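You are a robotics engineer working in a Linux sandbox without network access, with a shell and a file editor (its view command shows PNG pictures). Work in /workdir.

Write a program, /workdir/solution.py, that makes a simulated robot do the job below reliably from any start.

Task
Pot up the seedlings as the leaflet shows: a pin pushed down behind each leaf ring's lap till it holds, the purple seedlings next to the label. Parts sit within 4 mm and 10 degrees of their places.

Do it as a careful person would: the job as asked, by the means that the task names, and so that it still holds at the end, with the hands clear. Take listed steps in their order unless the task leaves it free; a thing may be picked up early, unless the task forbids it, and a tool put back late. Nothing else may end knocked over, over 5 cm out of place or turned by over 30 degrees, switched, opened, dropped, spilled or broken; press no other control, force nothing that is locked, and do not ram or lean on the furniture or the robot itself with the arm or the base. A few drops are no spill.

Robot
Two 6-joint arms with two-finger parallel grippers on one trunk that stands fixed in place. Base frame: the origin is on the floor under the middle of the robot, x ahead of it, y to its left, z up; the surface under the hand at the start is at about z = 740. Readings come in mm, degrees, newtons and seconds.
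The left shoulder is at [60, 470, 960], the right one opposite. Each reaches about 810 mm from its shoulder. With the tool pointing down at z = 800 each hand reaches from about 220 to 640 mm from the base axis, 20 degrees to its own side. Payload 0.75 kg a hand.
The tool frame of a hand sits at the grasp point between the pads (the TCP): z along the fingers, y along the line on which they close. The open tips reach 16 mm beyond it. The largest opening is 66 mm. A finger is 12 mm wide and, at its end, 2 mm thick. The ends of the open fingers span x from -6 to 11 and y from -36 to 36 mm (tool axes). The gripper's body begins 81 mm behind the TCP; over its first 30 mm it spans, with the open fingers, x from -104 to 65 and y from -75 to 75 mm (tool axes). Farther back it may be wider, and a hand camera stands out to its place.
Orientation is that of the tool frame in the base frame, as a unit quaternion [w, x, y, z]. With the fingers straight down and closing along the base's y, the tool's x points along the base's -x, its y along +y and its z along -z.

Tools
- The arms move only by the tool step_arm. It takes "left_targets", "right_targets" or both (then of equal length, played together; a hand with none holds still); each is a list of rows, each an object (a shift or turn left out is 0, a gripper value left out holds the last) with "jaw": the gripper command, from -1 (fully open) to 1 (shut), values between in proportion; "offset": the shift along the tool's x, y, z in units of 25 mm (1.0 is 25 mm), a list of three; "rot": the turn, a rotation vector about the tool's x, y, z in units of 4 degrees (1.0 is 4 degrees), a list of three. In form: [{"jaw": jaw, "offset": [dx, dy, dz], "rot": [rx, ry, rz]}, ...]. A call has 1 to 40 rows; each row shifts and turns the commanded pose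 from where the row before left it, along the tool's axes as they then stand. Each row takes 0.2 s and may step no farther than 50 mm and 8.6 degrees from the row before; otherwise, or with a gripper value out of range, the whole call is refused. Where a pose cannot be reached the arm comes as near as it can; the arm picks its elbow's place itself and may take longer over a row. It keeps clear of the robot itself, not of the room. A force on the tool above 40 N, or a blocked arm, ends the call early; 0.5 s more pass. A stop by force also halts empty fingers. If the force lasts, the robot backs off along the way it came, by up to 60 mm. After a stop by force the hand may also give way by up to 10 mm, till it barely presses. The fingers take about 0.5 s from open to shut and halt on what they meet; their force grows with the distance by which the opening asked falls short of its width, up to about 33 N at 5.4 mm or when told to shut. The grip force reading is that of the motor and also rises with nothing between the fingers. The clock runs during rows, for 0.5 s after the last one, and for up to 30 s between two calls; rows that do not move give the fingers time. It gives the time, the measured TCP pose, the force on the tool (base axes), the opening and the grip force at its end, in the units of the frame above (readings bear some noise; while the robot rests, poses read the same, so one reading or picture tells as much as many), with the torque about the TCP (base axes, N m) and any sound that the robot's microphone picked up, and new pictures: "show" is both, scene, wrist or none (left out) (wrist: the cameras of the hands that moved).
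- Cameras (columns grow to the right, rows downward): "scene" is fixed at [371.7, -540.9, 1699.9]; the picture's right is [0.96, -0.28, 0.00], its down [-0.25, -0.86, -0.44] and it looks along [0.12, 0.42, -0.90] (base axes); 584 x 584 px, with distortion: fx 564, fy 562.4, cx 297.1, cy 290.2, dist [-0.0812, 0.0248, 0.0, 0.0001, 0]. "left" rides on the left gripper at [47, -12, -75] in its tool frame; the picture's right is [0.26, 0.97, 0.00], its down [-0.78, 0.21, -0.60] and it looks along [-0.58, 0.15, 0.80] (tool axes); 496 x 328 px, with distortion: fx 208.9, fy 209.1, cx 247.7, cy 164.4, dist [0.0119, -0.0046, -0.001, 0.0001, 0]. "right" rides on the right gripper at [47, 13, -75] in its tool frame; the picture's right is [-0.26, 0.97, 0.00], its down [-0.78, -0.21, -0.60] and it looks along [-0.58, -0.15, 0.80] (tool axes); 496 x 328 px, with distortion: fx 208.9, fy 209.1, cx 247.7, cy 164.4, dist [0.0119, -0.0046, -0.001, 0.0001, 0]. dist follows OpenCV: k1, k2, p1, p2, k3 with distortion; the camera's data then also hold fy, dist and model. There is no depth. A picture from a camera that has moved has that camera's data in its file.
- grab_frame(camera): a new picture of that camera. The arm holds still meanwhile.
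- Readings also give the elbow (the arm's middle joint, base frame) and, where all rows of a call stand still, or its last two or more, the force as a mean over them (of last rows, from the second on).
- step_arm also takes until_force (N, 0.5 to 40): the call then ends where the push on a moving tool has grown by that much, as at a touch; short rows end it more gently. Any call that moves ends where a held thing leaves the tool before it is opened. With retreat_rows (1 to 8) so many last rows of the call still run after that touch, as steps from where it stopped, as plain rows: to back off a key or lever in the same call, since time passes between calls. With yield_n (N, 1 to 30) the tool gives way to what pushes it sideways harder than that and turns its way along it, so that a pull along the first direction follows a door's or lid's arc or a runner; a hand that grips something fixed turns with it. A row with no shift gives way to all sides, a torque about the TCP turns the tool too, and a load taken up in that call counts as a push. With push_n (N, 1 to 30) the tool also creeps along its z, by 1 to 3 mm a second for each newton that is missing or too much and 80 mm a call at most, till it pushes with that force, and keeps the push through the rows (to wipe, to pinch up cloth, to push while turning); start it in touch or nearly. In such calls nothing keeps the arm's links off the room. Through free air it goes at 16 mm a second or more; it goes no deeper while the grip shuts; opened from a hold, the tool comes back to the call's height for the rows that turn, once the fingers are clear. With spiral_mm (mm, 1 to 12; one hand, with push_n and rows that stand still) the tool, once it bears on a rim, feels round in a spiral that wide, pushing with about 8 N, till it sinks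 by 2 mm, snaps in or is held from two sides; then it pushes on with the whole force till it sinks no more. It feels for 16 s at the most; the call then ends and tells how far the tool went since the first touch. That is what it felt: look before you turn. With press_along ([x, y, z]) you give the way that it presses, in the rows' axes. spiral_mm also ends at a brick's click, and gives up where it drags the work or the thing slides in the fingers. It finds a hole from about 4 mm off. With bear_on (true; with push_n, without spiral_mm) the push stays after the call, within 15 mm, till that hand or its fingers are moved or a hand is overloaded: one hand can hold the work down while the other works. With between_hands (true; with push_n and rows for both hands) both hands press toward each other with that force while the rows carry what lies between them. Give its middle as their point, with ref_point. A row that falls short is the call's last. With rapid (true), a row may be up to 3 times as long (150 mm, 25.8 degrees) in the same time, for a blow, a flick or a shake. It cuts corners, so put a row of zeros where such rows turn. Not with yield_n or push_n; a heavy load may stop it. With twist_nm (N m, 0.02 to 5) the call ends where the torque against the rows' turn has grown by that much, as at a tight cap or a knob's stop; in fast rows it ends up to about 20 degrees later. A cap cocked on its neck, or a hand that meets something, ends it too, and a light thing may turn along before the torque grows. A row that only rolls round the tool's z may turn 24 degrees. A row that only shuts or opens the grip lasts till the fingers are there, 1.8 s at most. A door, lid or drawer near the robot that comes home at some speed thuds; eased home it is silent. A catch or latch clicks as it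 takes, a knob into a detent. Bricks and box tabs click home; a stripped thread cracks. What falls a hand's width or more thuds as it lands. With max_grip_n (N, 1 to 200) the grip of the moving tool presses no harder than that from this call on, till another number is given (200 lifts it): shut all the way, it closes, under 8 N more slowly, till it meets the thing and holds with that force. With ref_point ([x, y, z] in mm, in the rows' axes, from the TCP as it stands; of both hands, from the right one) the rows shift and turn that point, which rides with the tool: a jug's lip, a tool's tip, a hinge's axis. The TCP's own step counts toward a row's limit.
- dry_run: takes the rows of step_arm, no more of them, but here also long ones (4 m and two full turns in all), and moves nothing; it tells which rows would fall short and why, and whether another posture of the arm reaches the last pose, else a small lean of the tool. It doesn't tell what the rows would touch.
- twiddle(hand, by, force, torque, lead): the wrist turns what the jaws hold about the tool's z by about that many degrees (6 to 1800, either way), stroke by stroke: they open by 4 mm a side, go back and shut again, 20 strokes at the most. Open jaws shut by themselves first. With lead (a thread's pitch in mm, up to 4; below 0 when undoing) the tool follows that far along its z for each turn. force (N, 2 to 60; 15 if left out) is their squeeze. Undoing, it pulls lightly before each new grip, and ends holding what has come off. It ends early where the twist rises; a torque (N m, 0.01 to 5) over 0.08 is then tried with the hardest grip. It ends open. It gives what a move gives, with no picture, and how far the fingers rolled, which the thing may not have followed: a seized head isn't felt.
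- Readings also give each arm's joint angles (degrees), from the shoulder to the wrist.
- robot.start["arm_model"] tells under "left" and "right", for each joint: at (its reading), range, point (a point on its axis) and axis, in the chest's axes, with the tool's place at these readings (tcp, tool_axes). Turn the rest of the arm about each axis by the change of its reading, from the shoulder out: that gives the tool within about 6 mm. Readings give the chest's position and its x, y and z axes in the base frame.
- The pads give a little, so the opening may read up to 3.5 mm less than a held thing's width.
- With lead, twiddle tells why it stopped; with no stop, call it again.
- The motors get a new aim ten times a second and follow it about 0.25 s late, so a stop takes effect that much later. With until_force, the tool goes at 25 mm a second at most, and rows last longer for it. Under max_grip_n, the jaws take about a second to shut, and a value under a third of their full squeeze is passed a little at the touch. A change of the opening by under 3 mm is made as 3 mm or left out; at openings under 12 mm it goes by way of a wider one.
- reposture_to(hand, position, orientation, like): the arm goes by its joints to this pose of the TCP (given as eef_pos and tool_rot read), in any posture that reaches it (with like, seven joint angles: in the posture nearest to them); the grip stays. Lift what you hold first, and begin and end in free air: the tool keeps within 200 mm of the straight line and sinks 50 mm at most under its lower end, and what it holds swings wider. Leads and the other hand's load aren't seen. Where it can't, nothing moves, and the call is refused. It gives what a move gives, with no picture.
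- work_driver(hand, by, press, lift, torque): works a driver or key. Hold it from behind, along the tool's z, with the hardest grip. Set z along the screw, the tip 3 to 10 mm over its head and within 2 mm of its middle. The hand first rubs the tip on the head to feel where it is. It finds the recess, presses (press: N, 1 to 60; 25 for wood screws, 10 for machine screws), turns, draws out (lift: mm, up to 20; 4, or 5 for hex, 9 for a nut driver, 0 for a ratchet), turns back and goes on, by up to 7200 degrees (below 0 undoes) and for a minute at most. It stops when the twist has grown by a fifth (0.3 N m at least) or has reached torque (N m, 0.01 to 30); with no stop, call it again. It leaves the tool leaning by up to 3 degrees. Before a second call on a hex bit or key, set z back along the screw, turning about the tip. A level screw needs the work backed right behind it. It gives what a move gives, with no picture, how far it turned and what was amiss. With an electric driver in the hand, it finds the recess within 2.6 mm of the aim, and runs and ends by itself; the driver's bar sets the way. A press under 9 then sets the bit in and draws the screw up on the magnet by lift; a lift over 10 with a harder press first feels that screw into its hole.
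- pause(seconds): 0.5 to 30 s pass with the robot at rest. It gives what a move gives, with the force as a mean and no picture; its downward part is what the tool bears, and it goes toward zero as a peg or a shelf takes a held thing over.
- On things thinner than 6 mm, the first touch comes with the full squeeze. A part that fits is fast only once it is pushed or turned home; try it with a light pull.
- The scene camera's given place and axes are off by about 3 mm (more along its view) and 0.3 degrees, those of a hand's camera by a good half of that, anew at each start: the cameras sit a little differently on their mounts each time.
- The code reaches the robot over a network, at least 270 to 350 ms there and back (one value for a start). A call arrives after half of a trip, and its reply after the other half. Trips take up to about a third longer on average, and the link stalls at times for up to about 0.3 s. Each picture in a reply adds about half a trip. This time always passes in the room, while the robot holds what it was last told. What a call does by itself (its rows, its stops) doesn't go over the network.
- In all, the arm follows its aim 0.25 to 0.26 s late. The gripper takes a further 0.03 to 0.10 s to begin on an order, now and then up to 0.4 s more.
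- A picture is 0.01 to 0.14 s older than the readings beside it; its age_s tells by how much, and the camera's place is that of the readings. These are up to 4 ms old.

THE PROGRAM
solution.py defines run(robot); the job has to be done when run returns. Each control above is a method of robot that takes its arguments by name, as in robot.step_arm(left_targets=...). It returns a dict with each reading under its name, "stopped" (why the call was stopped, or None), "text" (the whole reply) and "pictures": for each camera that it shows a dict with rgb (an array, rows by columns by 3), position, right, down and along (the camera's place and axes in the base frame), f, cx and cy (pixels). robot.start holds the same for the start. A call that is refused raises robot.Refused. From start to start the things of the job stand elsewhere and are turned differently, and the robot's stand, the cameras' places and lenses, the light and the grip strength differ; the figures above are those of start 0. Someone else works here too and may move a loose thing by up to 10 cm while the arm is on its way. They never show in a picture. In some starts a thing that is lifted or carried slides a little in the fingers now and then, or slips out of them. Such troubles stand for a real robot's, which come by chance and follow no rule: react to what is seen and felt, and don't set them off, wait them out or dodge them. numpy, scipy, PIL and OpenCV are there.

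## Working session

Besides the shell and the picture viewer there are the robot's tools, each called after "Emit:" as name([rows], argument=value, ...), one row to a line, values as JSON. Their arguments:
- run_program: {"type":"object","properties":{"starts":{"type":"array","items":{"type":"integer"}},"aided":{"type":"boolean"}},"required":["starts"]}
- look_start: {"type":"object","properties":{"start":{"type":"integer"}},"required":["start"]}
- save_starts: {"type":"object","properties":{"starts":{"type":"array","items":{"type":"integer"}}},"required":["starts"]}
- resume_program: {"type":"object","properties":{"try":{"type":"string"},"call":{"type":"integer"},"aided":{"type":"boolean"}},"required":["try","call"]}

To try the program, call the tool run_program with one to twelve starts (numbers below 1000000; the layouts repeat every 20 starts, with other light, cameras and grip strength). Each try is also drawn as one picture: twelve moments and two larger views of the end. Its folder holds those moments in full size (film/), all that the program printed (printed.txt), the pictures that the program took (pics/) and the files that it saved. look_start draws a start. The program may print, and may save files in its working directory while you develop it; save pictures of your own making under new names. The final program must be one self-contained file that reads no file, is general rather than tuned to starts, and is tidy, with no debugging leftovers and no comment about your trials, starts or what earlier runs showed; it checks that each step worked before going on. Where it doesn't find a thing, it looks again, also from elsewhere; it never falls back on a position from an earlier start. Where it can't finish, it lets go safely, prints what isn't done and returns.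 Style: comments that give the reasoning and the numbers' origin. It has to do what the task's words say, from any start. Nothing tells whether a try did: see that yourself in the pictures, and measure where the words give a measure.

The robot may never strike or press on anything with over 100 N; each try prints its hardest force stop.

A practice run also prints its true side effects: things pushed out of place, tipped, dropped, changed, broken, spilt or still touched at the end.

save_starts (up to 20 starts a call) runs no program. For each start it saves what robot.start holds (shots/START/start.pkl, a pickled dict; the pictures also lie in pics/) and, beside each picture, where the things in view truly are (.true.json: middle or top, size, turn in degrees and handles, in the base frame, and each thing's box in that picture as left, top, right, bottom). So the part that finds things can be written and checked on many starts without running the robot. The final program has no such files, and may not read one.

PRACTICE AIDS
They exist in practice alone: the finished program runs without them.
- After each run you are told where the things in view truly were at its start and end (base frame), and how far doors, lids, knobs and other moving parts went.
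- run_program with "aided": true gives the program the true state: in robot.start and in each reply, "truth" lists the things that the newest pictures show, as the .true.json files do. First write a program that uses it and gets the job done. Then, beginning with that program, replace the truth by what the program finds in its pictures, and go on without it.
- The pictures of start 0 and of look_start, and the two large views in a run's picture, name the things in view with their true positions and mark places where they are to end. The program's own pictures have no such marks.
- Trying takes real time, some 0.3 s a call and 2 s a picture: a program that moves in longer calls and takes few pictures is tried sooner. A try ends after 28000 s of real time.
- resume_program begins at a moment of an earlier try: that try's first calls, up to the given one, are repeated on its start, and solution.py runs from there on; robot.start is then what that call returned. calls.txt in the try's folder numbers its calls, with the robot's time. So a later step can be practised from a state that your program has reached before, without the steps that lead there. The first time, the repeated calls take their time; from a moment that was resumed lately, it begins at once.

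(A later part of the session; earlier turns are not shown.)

View /workdir/tmp/a.png

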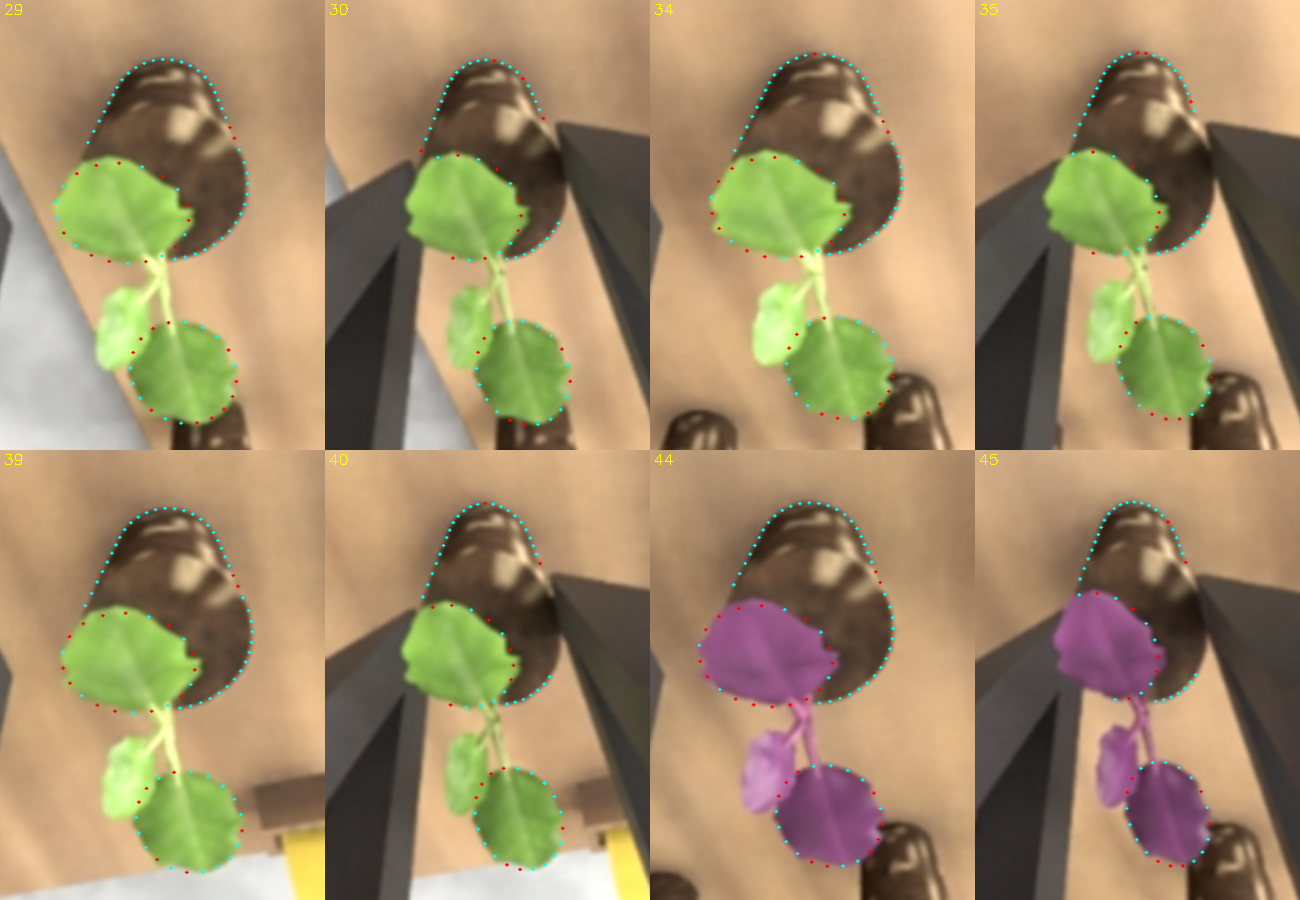

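```bash
cd /workdir && ls src dev runs | head -100 && wc -l src/*.py && cat src/s0*.py src/s1*.py
```

```text
dev:
dbg.py
e1.py
e10.py
e11.py
e12.py
e13.py
e14.py
e2.py
e3.py
e4.py
e5.py
e6.py
e7.py
e8.py
e9.py
kin.py
last.sh
lib0.py
mk.sh
mont.py
off.py
plot.py
t.sh
vis0.py

runs:
003_start0
004_start10
005_start10
006_start10
007_start0
008_start10
009_start0
010_start10
010_start12
010_start15
010_start3
011_start7
011_start8
012_start7
012_start8
013_start0
013_start7
014_start0
014_start7
015_start0
015_start7
016_start0
016_start7
017_start0
017_start7
018_start0
019_start0
019_start12
020_start0
021_start0
022_start0
022_start12
023_start0
024_start0
025_start0
026_start0
027_start0
028_start0
028_start7
029_start0
030_start0

src:
s1_base.py
s2_arm.py
s3_view.py
s4_tray.py
s5_ring.py
s6_pin.py
s7_plant.py
s8_job.py
  142 src/s1_base.py
  311 src/s2_arm.py
  261 src/s3_view.py
  120 src/s4_tray.py
   87 src/s5_ring.py
   85 src/s6_pin.py
  130 src/s7_plant.py
  171 src/s8_job.py
 1307 total
import copy
import itertools
import re

import cv2
import numpy as np
from scipy.ndimage import map_coordinates, maximum_filter
from scipy.optimize import least_squares

# ---------------------------------------------------------------------------
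# Small geometry helpers. Lengths are in mm and angles in degrees throughout.
# ---------------------------------------------------------------------------
UP = np.array([0.0, 0.0, 1.0])
DOWN = np.diag([-1.0, 1.0, -1.0])  # fingers straight down, camera on the robot's side


class Trouble(Exception):
    """A step did not work out; the text says what was seen or felt."""


def turn(vector):
    """Rotation matrix of a rotation vector."""
    return cv2.Rodrigues(np.radians(np.asarray(vector, float)))[0]


def turn_of(matrix):
    """Rotation vector of a rotation matrix."""
    return np.degrees(cv2.Rodrigues(np.ascontiguousarray(matrix))[0].ravel())


def about_z(angle):
    return turn([0, 0, angle])


def about_y(angle):
    return turn([0, angle, 0])


def wrap(angle, period=360.0):
    return (angle + period / 2) % period - period / 2


def unit(v):
    return v / (np.linalg.norm(v, axis=-1, keepdims=True) + 1e-12)


def bearing(v):
    return np.degrees(np.arctan2(v[1], v[0]))


def heading(angle):
    return about_z(angle)[:, 0]


def at(xy, z):
    return np.array([xy[0], xy[1], z], float)


def apart(a, b):
    """Distance as seen from above."""
    return float(np.hypot(a[0] - b[0], a[1] - b[1]))


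def tilt_of(axis):
    return float(np.degrees(np.arccos(np.clip(unit(axis)[2], -1, 1))))


def attitude(yaw, lean=0.0):
    """Tool axes with level jaws, facing `yaw`, the tips leaning that way by `lean`."""
    return about_z(yaw) @ about_y(-lean) @ DOWN


def placed(points, pose):
    """Points of a thing's own frame in the base frame; pose is (x, y, yaw)."""
    return np.asarray(points, float) @ about_z(pose[2]).T + at(pose, 0)


def line(a, b, count):
    """Points on a line, without its ends (corners blur in a picture)."""
    return np.linspace(np.asarray(a, float), np.asarray(b, float), count + 2)[1:-1]


def circle(centre, radius, count=48):
    a = np.linspace(0, 2 * np.pi, count, endpoint=False)
    return np.asarray(centre, float) + radius * np.c_[np.cos(a), np.sin(a), 0 * a]


def arc(centre, radius, middle, half, count):
    a = np.radians(middle + np.linspace(-half, half, count))
    return np.asarray(centre, float) + radius * np.c_[np.cos(a), np.sin(a), 0 * a]


class Body:
    """Where a thing is: the origin and axes of its own frame, in the base frame."""

    def __init__(self, place, axes):
        self.place, self.axes = np.asarray(place, float), axes

    def put(self, place, axes):
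        """The same thing somewhere else."""
        other = copy.copy(self)
        other.place, other.axes = np.asarray(place, float), axes
        return other

    def point(self, points):
        return self.place + np.asarray(points, float) @ self.axes.T

    def local(self, points):
        return (np.asarray(points, float) - self.place) @ self.axes

    def moved(self, values):
        """Shifted by three values and turned about its origin by three more."""
        return self.put(self.place + values[:3], turn([values[3], values[4], 0]) @ about_z(values[5]) @ self.axes)

    def raised(self, by):
        return self.put(self.place + by * UP, self.axes)

    def upright(self, twist=0.0):
        return self.put(self.place, about_z(self.yaw + twist))

    def within(self, frame):
        """The same body in the frame of another one."""
        return self.put(frame.local(self.place), frame.axes.T @ self.axes)

    def carried(self, frame):
        """A body that is given in the frame of another one, in the base frame."""
        return self.put(frame.point(self.place), frame.axes @ self.axes)

    def hand_pose(self, held):
        """Where the hand is when the thing that it holds as `held` is here."""
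        axes = self.axes @ held.axes.T
        return self.place - axes @ held.place, axes

    @property
    def yaw(self):
        return bearing(self.axes[:, 0])

    @property
    def tilt(self):
        return tilt_of(self.axes[:, 2])

cat: 'src/s0*.py': No such file or directory
```

```bash
cd /workdir && cat src/s2*.py
```

```text
# ---------------------------------------------------------------------------
# The arms
# ---------------------------------------------------------------------------
OPEN = 66.0  # largest opening
TIP = np.array([4.0, 0.0, 15.0])  # middle of the fingers' ends in the tool frame

# Friction holds each joint (base, shoulder, elbow, forearm, wrist, roll) anywhere in a band
# about its command, and the arm's weight shifts that band. These are the leads of the command
# that keep a joint going backward and forward, as small test steps show them with the hand
# 500 mm out. They are refined from the readings while the arm works.
LEADS = np.array([[-0.27, -1.90, -1.00, -0.15, -0.17, -0.35], [0.23, -0.29, -0.20, 0.15, 0.07, 0.15]])
SMALLEST_STEP = np.array([0.04, 0.04, 0.08, 0.04, 0.03, 0.1])  # under 0.5 mm at the tool
STIFFNESS = 2400.0  # of shoulder and elbow, in N mm per degree
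SPRING = 0.4  # what that makes at the tips, in N per mm upward, as measured against the tray
EASY_REACH = 580.0  # of the wrist from the shoulder, with the elbow still bent by 30 degrees


def eased(rows):
    """Shares of a way for each row, slower at both ends."""
    t = np.linspace(0, 1, int(1.2 * rows) + 2)[1:]
    return t - np.sin(2 * np.pi * t) / (4 * np.pi)


class Arm:
    """One arm: kinematics, moves that make up for the joints' friction, pictures.

    Poses given to and returned by its methods are true ones: the motors' readings
    corrected by `error` (an offset for each joint and a shift), which `calibrate`
    finds from pictures of the tray.
    """

    def __init__(self, robot, side):
        self.robot, self.side = robot, side
        model = robot.start["arm_model"][side]
        points = np.array(model["point"])
        self.shoulder = points[1] + robot.start["chest position"]
        self.upper = np.linalg.norm(points[3] - points[1])
        self.fore = np.linalg.norm(points[5] - points[3])
        self.hand = np.linalg.norm(model["tcp"] - points[5])
        self.error = np.zeros(9)
        self.leads, self.doubt = LEADS.copy(), np.full(6, 0.1)
        self.opening, self.lost_at = OPEN, None
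        self.read(robot.start)
        self.command = self.joints.copy()
        picture, (place, axes) = robot.start["pictures"][side], self.forward(self.joints)
        self.mount_axes = axes.T @ camera_axes(picture)
        self.mount = axes.T @ (picture["position"] - place)

    # -- kinematics: a base turn, two links and a wrist whose three axes meet --

    def forward(self, q):
        a, b = np.radians([q[1], q[1] + q[2]])
        out = self.upper * np.sin(a) + self.fore * np.sin(b)
        high = self.upper * np.cos(a) + self.fore * np.cos(b)
        axes = about_z(q[0]) @ about_y(q[1] + q[2]) @ about_z(q[3]) @ about_y(q[4]) @ about_z(q[5])
        return self.shoulder + out * heading(q[0]) + high * UP + self.hand * axes[:, 2], axes

    def inverse(self, place, axes):
        wrist = place - self.hand * axes[:, 2] - self.shoulder
        cosine = (wrist @ wrist - self.upper ** 2 - self.fore ** 2) / (2 * self.upper * self.fore)
        bend = np.arccos(np.clip(cosine, -1, 1))
        lift = np.arctan2(np.hypot(*wrist[:2]), wrist[2]) - np.arctan2(
            self.fore * np.sin(bend), self.upper + self.fore * np.cos(bend))
        m = (about_z(bearing(wrist)) @ about_y(np.degrees(lift + bend))).T @ axes
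        return np.r_[bearing(wrist), np.degrees([
            lift, bend, np.arctan2(m[1, 2], m[0, 2]), np.arccos(np.clip(m[2, 2], -1, 1)),
            np.arctan2(m[2, 1], -m[2, 0])])]

    def slack(self, place, axes):
        """Degrees left before the arm is too stretched, folded or twisted to work well.

        The shoulder ends at 81 degrees from upright and the roll at 175; a straight
        elbow or wrist is singular.
        """
        q = self.joints_for(place, axes)
        return min(77 - q[1], (q[2] - 24) / 2, 150 - q[2], (q[4] - 18) / 2, 118 - q[4],
                   (75 - abs(q[3])) / 2, (165 - abs(q[5])) / 2)

    # -- readings --

    def read(self, reply):
        self.reply = reply
        w, *v = unit(np.array(reply[self.side + "_tool_rot"]))
        axes = turn(unit(np.array(v)) * 2 * np.degrees(np.arctan2(np.linalg.norm(v), w)))
        self.joints = self.inverse(np.array(reply[self.side + "_eef_pos"]), axes)
        self.width = reply[self.side + "_width"]
        self.force = np.array(reply[self.side + "_force"], float)

    def pose_at(self, joints, error=None):
        error = self.error if error is None else error
        place, axes = self.forward(joints + error[:6])
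        return place + error[6:], axes

    def joints_for(self, place, axes):
        return self.inverse(place - self.error[6:], axes) - self.error[:6]

    @property
    def place(self):
        return self.pose_at(self.joints)[0]

    @property
    def axes(self):
        return self.pose_at(self.joints)[1]

    @property
    def tool(self):
        return Body(*self.pose_at(self.joints))

    def point(self, in_tool):
        return self.tool.point(in_tool)

    # -- moving --

    def rows_for(self, commands):
        """Rows of step_arm for joint commands, and for each row the number of commands before it."""
        rows, done, (place, axes) = [], [], self.forward(self.command)
        jaw = float(np.clip(1 - 2 * self.opening / OPEN, -1, 1))
        for index, q in enumerate(commands):
            next_place, next_axes = self.forward(q)
            shift, spin = next_place - place, turn_of(axes.T @ next_axes)
            parts = int(max(np.linalg.norm(shift) / 48, np.linalg.norm(spin) / 8.3)) + 1
            for _ in range(parts):
                rows.append({"jaw": jaw, "offset": (axes.T @ shift / parts / 25).tolist(),
                             "rot": (spin / parts / 4).tolist()})
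                done.append(index)
                axes = axes @ turn(spin / parts)
            place, axes = next_place, next_axes
        return rows, done

    def send(self, commands, look=False, **options):
        """Play joint commands. Returns the picture at their end, if asked for."""
        while len(commands):
            rows, done = self.rows_for(commands)
            count = len(commands) if len(rows) <= 40 else done[40]
            shown = {"show": "wrist"} if look and count == len(commands) else {}
            targets = [row for row, index in zip(rows, done) if index < count]
            self.read(self.robot.step_arm(**{self.side + "_targets": targets}, **shown, **options))
            self.command, stopped = np.array(commands[count - 1], float), self.reply["stopped"]
            if stopped or "out of reach" in self.reply["text"]:
                # The rest of the rows was dropped, and the arm is now told to stay where it is.
                self.command = self.joints + np.minimum(self.lead(self.joints, 1), 0)  # it has sagged since
                self.doubt += 0.1
                if "left the tool" not in (stopped or ""):
                    raise Trouble(f"the {self.side} arm stopped: {stopped or 'out of reach'}")
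                # A light grip on something soft sets this stop off, too. So the place is noted,
                # the move goes on, and the next picture tells whether the thing is gone.
                self.lost_at = self.place
                row = re.search(r"row (\d+)", stopped)
                count = min(done[int(row.group(1)) - 1] if row else count, len(commands) - 1)
            commands = commands[count:]
        return View(self) if look else None

    def lead(self, q, way):
        """How far the command must lie ahead of joints that go one way (-1, 1) or are to rest (0)."""
        place, axes = self.forward(q)
        load = apart(place - 0.7 * self.hand * axes[:, 2], self.shoulder) / 500  # on the shoulder
        return (self.leads.mean(0) + way * (self.leads[1] - self.leads[0]) / 2) * [1, load, 1, 1, 1, 1]

    def follow(self, path, look=False, free=True):
        """Lead the joints along a path, and leave them in the middle of their bands, where they don't creep.

        Unless the hand may bear on something (`free` false), the lag that is left at the
        end teaches where the bands lie.
        """
        commands, start, last, way = [], self.joints, self.joints, np.zeros(6)
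        for q in path:
            moves = np.abs(q - last) > SMALLEST_STEP
            way, last = np.where(moves, np.sign(q - last), way), np.where(moves, q, last)
            commands.append(last + self.lead(last, way))
        view = self.send(commands + commands[-1:] * 2 + [last + self.lead(last, 0)], look)
        if free:
            # A Kalman filter on each band's place; a single move ends about 0.15 degrees off by chance.
            self.doubt += 0.001 + 0.0002 * np.abs(last - start).max()
            gain, short = self.doubt / (self.doubt + 0.15 ** 2) * np.abs(way), np.clip(last - self.joints, -1, 1)
            self.doubt *= 1 - gain
            usual = LEADS[1] - LEADS[0]
            width = np.clip(self.leads[1] - self.leads[0] + 0.1 * way * np.clip(short, -0.2, 0.2), 0.6 * usual, 2 * usual)
            self.leads = self.leads.mean(0) + gain * short + np.outer([-0.5, 0.5], width)
        return view

    def reposture(self, place, axes):
        """Go to a pose in free air by the robot's own planner, after which the command is known exactly."""
        q = self.joints_for(place, axes)
        q = q + self.lead(q, 0)
        place, axes = self.forward(q)
        half_turn = np.radians(turn_of(axes)) / 2
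        angle = np.linalg.norm(half_turn)
        self.read(self.robot.reposture_to(
            hand=self.side, position=place.tolist(), orientation=[np.cos(angle), *(np.sin(angle) * unit(half_turn))]))
        self.command, self.leads = q, self.leads - self.leads.mean(0) + LEADS.mean(0)
        self.doubt += 0.02

    def straight(self, start, end, step):
        """Joint angles along a straight line between two poses, at about `step` mm a row."""
        spin = turn_of(end[1] @ start[1].T)
        rows = max(np.linalg.norm(end[0] - start[0]) / step, np.linalg.norm(spin) / min(5.0, step / 2))
        return [self.joints_for(start[0] + s * (end[0] - start[0]), turn(s * spin) @ start[1]) for s in eased(rows)]

    def move(self, place, axes=None, step=15.0, look=False, free=True):
        end = place, self.axes if axes is None else axes
        return self.follow(self.straight((self.place, self.axes), end, step), look, free)

    def within_reach(self, place, axes):
        """The place, drawn toward the shoulder as far as the arm needs it."""
        back = unit(at(self.shoulder - place, 0))
        return next((place + d * back for d in range(0, 300, 4) if self.joints_for(place + d * back, axes)[2] > 20), place)

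    def travel(self, place, axes, height, look=False):
        """Up to `height`, across and down again.

        Across it goes joint by joint, which never winds the wrist past its stop and bows
        upward, not downward.
        """
        stops = [(self.place, self.axes)]
        for p, a in stops[0], (place, axes):
            stops.append((self.within_reach(at(p, max(height, p[2])), a), a))
        first, last = (self.joints_for(*stop) for stop in stops[1:])
        rows = max(np.linalg.norm(stops[2][0] - stops[1][0]) / 30, np.abs(last - first).max() / 6)
        return self.follow(self.straight(*stops[:2], 20) + [first + s * (last - first) for s in eased(rows)]
                           + self.straight(stops[2], (place, axes), 15), look)

    def lean_for(self, points, facing):
        """The least lean with which the tool reaches points near the table, facing that way."""
        offset = (np.asarray(points) - self.shoulder)[..., :2]
        along = offset @ heading(facing)[:2]
        room = along ** 2 - (offset ** 2).sum(-1) + EASY_REACH ** 2
        needed = np.where(room > 0, along - np.sqrt(np.abs(room)), np.inf)
        return np.degrees(np.arcsin(np.clip(needed / self.hand, 0, 1)))

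    def facing(self, point):
        return bearing(point - self.shoulder)

    def jacobian(self, in_tool):
        """Shift of a point of the tool per degree of each joint."""
        def where(q):
            place, axes = self.pose_at(q)
            return place + axes @ in_tool
        return np.array([(where(self.joints + d) - where(self.joints)) / 0.01 for d in np.eye(6) * 0.01]).T

    def nudge(self, shift, in_tool, look=False, free=True):
        """Shift a point of the tool by a millimetre or two.

        The big joints stick and slip in steps of 1 to 2 mm, the wrist's in steps of a
        third of that. So the wrist does all sideways work and the shoulder the height.
        """
        used, rows = ([1, 3, 4], 3) if shift[2] else ([3, 4], 2)
        change = np.zeros(6)
        change[used] = np.linalg.solve(self.jacobian(in_tool)[:rows, used], shift[:rows])
        return self.follow([self.joints + change], look, free)

    def trim(self, in_tool, target, within=0.7, height=2.0):
        """Take out what friction has left of a move, going by the readings."""
        for _ in range(7):
            miss = target - self.point(in_tool)
            miss[2] *= abs(miss[2]) > height
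            if np.linalg.norm(miss) < within:
                break
            if np.linalg.norm(miss) < 6:
                self.nudge(miss, in_tool)
            else:
                self.move(self.place + miss, step=3.0)

    def bring(self, in_tool, target, axes, within=0.7, step=10.0):
        """Bring a point of the tool to a target."""
        self.move(target - axes @ in_tool, axes, step)
        self.trim(in_tool, target, within)

    def press(self, in_tool, target, most):
        """Push a point of the tool straight down to a target, or until a snap is heard or it bears `most` newtons.

        Sending the tool deeper would not do: under load the shoulder lags behind and the wrist
        doesn't, which swings the tips out by half the lag. So the load is put on shoulder and
        elbow in small steps, and the wrist keeps the point over the target. Returns whether it snapped.
        """
        load, share, snapped = 0.0, 1.0, False  # `share` of a step turns into motion, the rest into load
        for _ in range(40):
            height = self.point(in_tool)[2]
            if snapped or load > most or height < target[2]:
                break
            step = 3 + load / 5
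            self.bear(in_tool, at(target, height - share * step), load + (1 - share) * step * SPRING)
            snapped = "snap" in self.reply["text"]
            share = (share + np.clip((height - self.point(in_tool)[2]) / step, 0, 1)) / 2
            load = max((self.command - self.joints - self.lead(self.joints, 1))[1] / self.give(in_tool)[1], 0)
        for rest in np.arange(load - 6, 0, -6):
            self.bear(in_tool, at(target, self.point(in_tool)[2]), rest)
        self.nudge(at(target - self.point(in_tool), 0), in_tool, free=False)
        return snapped

    def give(self, in_tool):
        """Degrees by which shoulder and elbow yield to each newton from below."""
        return -np.degrees(self.jacobian(in_tool)[2]) * [0, 1, 1, 0, 0, 0] / STIFFNESS

    def bear(self, in_tool, target, load):
        """One step of `press`: the commands that hold a point at a target against a load."""
        miss = target - self.point(in_tool)
        change = self.joints_for(self.place + miss * UP, self.axes) - self.joints
        change[3:5] += np.linalg.solve(self.jacobian(in_tool)[:2, 3:5], miss[:2])
        way = np.r_[0, 1, 0, np.clip(change[3:5] / 0.1, -1, 1), 0]
        q = self.joints + change
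        command = q + self.lead(q, way) + load * self.give(in_tool)
        self.send([(self.command + command) / 2, command])

    def jaws(self, opening, force=200, rows=4, look=False):
        self.opening = opening
        return self.send([self.command] * rows, look, max_grip_n=force)

    def look(self):
        return self.send([self.command], look=True)
```

```bash
cd /workdir && cat src/s3*.py
```

```text
# ---------------------------------------------------------------------------
# Pictures, and fitting known outlines to them
# ---------------------------------------------------------------------------
# Outline of the finger on the tool's +y side when fully open, in the tool frame: a point
# on its back, the two corners of its end and a point on its inner edge.
FINGER = np.array([[12.1, 44.25, -5.0], [8.9, 33.1, 14.5], [-0.65, 32.5, 13.1], [-10.6, 35.3, -15.0]])
# Its root, generously, for masking it out of pictures.
FINGER_ROOT = np.array([[22.0, 80.0, -40.0], [-22.0, 34.0, -55.0], [22.0, 33.0, -45.0], [-22.0, 90.0, -55.0]])


def camera_axes(picture):
    u, _, vt = np.linalg.svd(np.c_[picture["right"], picture["down"], picture["along"]])
    return u @ vt


def sample(image, pixels):
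    return map_coordinates(image, [pixels[..., 1], pixels[..., 0]], order=1, mode="nearest")


class View:
    """A hand camera's picture, with the pose of the hand that took it."""

    def __init__(self, arm):
        picture = arm.reply["pictures"][arm.side]
        self.arm, self.joints, self.width = arm, arm.joints, arm.width
        self.rgb = cv2.GaussianBlur(np.asarray(picture["rgb"], np.float32), (0, 0), 0.6)
        self.focal = np.array([picture["f"], picture["fy"]])
        self.centre = np.array([picture["cx"], picture["cy"]])
        self.distortion = np.array(picture["dist"], float)
        self.correct()
        # Measures in per cent of the brightness, so that exposure does not matter. Colour is
        # divided by the neighbourhood's brightness: a pixel's own would shift the edges.
        red, green, blue = np.moveaxis(self.rgb, 2, 0)
        grey = self.rgb.mean(2)
        self.around = around = (cv2.GaussianBlur(grey, (0, 0), 6) + 25) / 100
        self.light = grey / around
        self.greenness = cv2.GaussianBlur(green - red, (0, 0), 0.7) / around
        self.warmth = cv2.GaussianBlur(red - blue, (0, 0), 0.5) / around
        self.free = np.zeros(self.light.shape, np.float32)
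        self.free[3:-3, 3:-3] = 1
        for sign in (-1, 1):
            finger = (np.r_[FINGER, FINGER_ROOT] - [0, (OPEN - self.width) / 2, 0]) * [1, sign, 1]
            self.hide(self.tool.point(finger), 4)
        self.fingers = self.free == 0

    def correct(self):
        """Place the camera by what is now known of the arm."""
        self.tool = Body(*self.arm.pose_at(self.joints))
        self.eye, self.axes = self.tool.point(self.arm.mount), self.tool.axes @ self.arm.mount_axes

    def project(self, points):
        local = (np.asarray(points, float) - self.eye) @ self.axes
        flat = np.clip(local[..., :2] / np.maximum(local[..., 2:], 1.0), -20, 20)
        x, y = flat[..., 0], flat[..., 1]
        r = np.minimum(x * x + y * y, 3.0)  # the lens model holds inside the picture only
        k1, k2, p1, p2, k3 = self.distortion
        gain = 1 + r * (k1 + r * (k2 + r * k3))
        return np.stack([x * gain + 2 * p1 * x * y + p2 * (r + 2 * x * x),
                         y * gain + p1 * (r + 2 * y * y) + 2 * p2 * x * y], -1) * self.focal + self.centre

    def pixels_per_mm(self, point):
        return self.focal[0] / max((point - self.eye) @ self.axes[:, 2], 1.0)

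    def read(self, image, points):
        return sample(image, self.project(points))

    def ray(self, pixels):
        pixels = np.asarray(pixels, float)
        matrix = np.array([[self.focal[0], 0, self.centre[0]], [0, self.focal[1], self.centre[1]], [0, 0, 1]])
        flat = cv2.undistortPoints(pixels.reshape(-1, 1, 2), matrix, self.distortion)[:, 0]
        return unit(np.c_[flat, np.ones(len(flat))] @ self.axes.T).reshape(pixels.shape[:-1] + (3,))

    def on_level(self, pixels, z):
        ray = self.ray(pixels)
        return self.eye + ray * (z - self.eye[2]) / np.minimum(ray[..., 2:], -1e-3)

    def silhouette(self, points, margin=0):
        """Mask of the convex body that the points span."""
        mask = np.zeros(self.light.shape, np.uint8)
        hull = cv2.convexHull(np.round(self.project(points)).astype(np.int32))
        cv2.fillConvexPoly(mask, hull, 1)
        if margin:
            cv2.polylines(mask, [hull], True, 1, 2 * margin)
        return mask > 0

    def hide(self, points, margin=2):
        """Leave a body that is in the way out of all that is measured from now on."""
        self.free[self.silhouette(points, margin)] = 0

    def grey(self, image):
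        """What a colour measure reads on grey in this light: the fingers are grey."""
        return float(np.median(image[self.fingers]))

    def leaf(self):
        """1 where the picture has the warm green of leaves; the mat's green is bluish."""
        red, green, blue = np.moveaxis(self.balanced(), 2, 0)
        return ((green > 1.04 * red) & (green > 1.2 * blue) & (red > blue)).astype(np.float32)

    def tint(self, colour):
        """High where the picture has the colour of green leaves, purple leaves or the yellow label."""
        red, green, blue = np.moveaxis(self.balanced(), 2, 0)
        return {"green": np.minimum(green - red, red - blue), "purple": np.minimum(red, blue) - green,
                "yellow": np.minimum(red, green) - blue}[colour] / self.around

    def balanced(self):
        """The picture without the camera's colour cast."""
        cast = np.array([np.median(self.rgb[..., c][self.fingers] / self.rgb[self.fingers].mean(1).clip(1))
                         for c in range(3)])
        return self.rgb / cast

    def sees(self, points):
        return self.read(self.free, points) > 0.99

    def plan(self, image, centre, z, half, cell):
        """An image as seen from straight above on the level z; rows run along x."""
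        steps = np.arange(-half, half + cell / 2, cell)
        x, y = np.meshgrid(centre[0] + steps, centre[1] + steps, indexing="ij")
        grid = np.stack([x, y, np.full_like(x, z)], -1)
        pixels = self.project(grid).astype(np.float32)
        seen = cv2.remap(self.free, pixels, None, cv2.INTER_NEAREST, borderValue=0) > 0
        return cv2.remap(image, pixels, None, cv2.INTER_LINEAR), seen, grid


class Curve:
    """Points along an edge or line of a model, and what it looks like in a picture.

    kind "line": brighter than both sides; "rise" / "fall": the image rises / falls
    toward the right of the way that the points run in the picture. `least` is the contrast
    that counts, and `free` marks where nothing hides it, if not the view's own mask.
    """

    def __init__(self, points, image, kind, least, free=None):
        self.points, self.image, self.kind, self.least, self.free = points, image, kind, least, free

    def seen(self, view):
        return view.read(view.free if self.free is None else self.free, self.points) > 0.99

    def response(self, pixels, normals):
        def across(offset):
            return sample(self.image, pixels + offset * normals)
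        if self.kind == "line":
            return across(0) - (across(-1.6) + across(1.6)) / 2
        step = across(0.9) - across(-0.9)
        return step if self.kind == "rise" else -step

    def normals(self, view):
        pixels = view.project(self.points)
        return pixels, unit(np.gradient(pixels, axis=0))[:, ::-1] * [-1, 1]

    def search(self, view, reach):
        """For each point: the best match across the curve, the normal, seen?, matched?"""
        pixels, normals = self.normals(view)
        offsets = np.arange(-reach, reach + 0.01, 0.25)
        profile = self.response(pixels[:, None] + normals[:, None] * offsets[:, None], normals[:, None])
        best = profile.argmax(1)
        inner = np.clip(best, 1, len(offsets) - 2)
        a, b, c = (profile[np.arange(len(best)), inner + d] for d in (-1, 0, 1))
        found = pixels + normals * (offsets[inner] + 0.125 * np.clip((a - c) / (a - 2 * b + c - 1e-6), -2, 2))[:, None]
        seen = self.seen(view)
        matched = seen & (b > self.least) & (best == inner)
        return found, normals, seen, matched


class Fit:
    """Parameters of a model that make its curves lie on the picture's edges.

    `model(values)` gives the curves. Each round looks for them a little less far around
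    the present guess and solves by robust least squares; `spread` says how far each
    value may be expected to lie from its first guess. `share` is the part of the
    visible points that ended on an edge, `scatter` each value's standard error.
    """

    def __init__(self, view, model, guess, spread, reaches, start=None):
        guess, spread = np.array(guess, float), np.array(spread, float)
        values = guess if start is None else start
        self.tool = view.tool

        def project(v):
            points = np.concatenate([curve.points for curve in model(v)])
            return view.project(points)

        for reach in reaches:
            curves = model(values)
            found, normals, seen, matched = (np.concatenate(part) for part in zip(
                *(curve.search(view, reach) for curve in curves)))
            here = project(values)
            slopes = np.array([((project(values + d) - here) * normals).sum(1) / 0.02
                               for d in np.eye(len(values)) * 0.02]).T
            miss, change = ((found - here) * normals).sum(1), np.zeros(len(values))
            # Neighbouring points err alike, so each counts as if good to 0.7 px only.
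            scale = max(0.35, reach / 4)
            for _ in range(6):
                weights = matched / (1 + ((miss - slopes @ change) / scale) ** 2) / (2 * scale) ** 2
                normal = slopes.T @ (slopes * weights[:, None]) + np.diag(spread ** -2.0)
                change = np.linalg.solve(normal, slopes.T @ (weights * miss) + (guess - values) / spread ** 2)
            values = values + change
        self.values, self.curves = values, model(values)
        self.scatter = np.sqrt(np.diag(np.linalg.inv(normal)))
        self.miss = miss - slopes @ change
        self.hit, self.seen = matched & (np.abs(self.miss) < 0.8), seen
        self.share = self.hit.sum() / max(seen.sum(), 1)

    def share_of(self, first, last=None):
        """Hit and seen points of some of the curves."""
        ends = np.cumsum([0] + [len(curve.points) for curve in self.curves])
        part = slice(ends[first], ends[first + 1 if last is None else last])
        return self.hit[part].sum() / max(self.seen[part].sum(), 1), int(self.seen[part].sum())


def shifted(curves, pivot, lift, tilt_x, tilt_y):
    """Curves of a model that is raised and tilted about a point."""
    axes = turn([tilt_x, tilt_y, 0])
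    for curve in curves:
        curve.points = (curve.points - pivot) @ axes.T + pivot + lift * UP
    return curves


def peaks(score, count, gap):
    """Indices of the highest places of a map, at least `gap` cells apart."""
    score = np.nan_to_num(score, nan=-1e9)
    top = (score == maximum_filter(score, gap)) & (score > -1e9)
    return sorted(zip(*np.nonzero(top)), key=lambda index: -score[index])[:count]


def local_mean(image, seen, kernel, least):
    """Mean of the seen cells under a kernel; NaN where under `least` of them are seen."""
    kernel, seen = kernel.astype(np.float32) / kernel.sum(), seen.astype(np.float32)
    total, part = (cv2.filter2D(a, -1, kernel, borderType=cv2.BORDER_CONSTANT) for a in (image * seen, seen))
    return np.where(part > least, total / np.maximum(part, 1e-6), np.nan)


def strength(view, curves, most=2):
    """How well curves lie on their edges as they stand, for choosing among first guesses."""
    return sum(np.clip(c.response(*c.normals(view)) / c.least, 0, most) @ c.seen(view) for c in curves)


def calibrate_mount(arm, views):
    """Find where the camera really sits from the outline of the open fingers.

    It is off by a few millimetres, more than a pin allows. The fingers may be darker or
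    brighter than the ground, but only they keep their colour from view to view.
    """
    view, everywhere = views[0], np.ones_like(views[0].free)
    change = np.hypot(np.std([v.warmth for v in views], 0), np.std([v.greenness for v in views], 0))

    def model(offset):
        return [Curve(view.tool.point(line(a, b, count) * [1, sign, 1] - offset), change,
                      "rise" if sign > 0 else "fall", 2.5, everywhere)
                for sign in (-1, 1) for a, b, count in zip(FINGER, FINGER[1:], (24, 8, 24))]

    guesses = itertools.product(np.arange(-5, 5.1), np.arange(-5, 5.1), np.arange(-7.5, 7.6, 2.5))
    guess = max(guesses, key=lambda offset: strength(view, model(np.array(offset))))
    fit = Fit(view, model, guess, [3, 3, 3], (3, 2.5, 2))
    if fit.share < 0.7:
        raise Trouble(f"the {arm.side} camera does not show the fingers clearly")
    arm.mount = arm.mount + fit.values
    for view in views:
        view.correct()
    return fit
```

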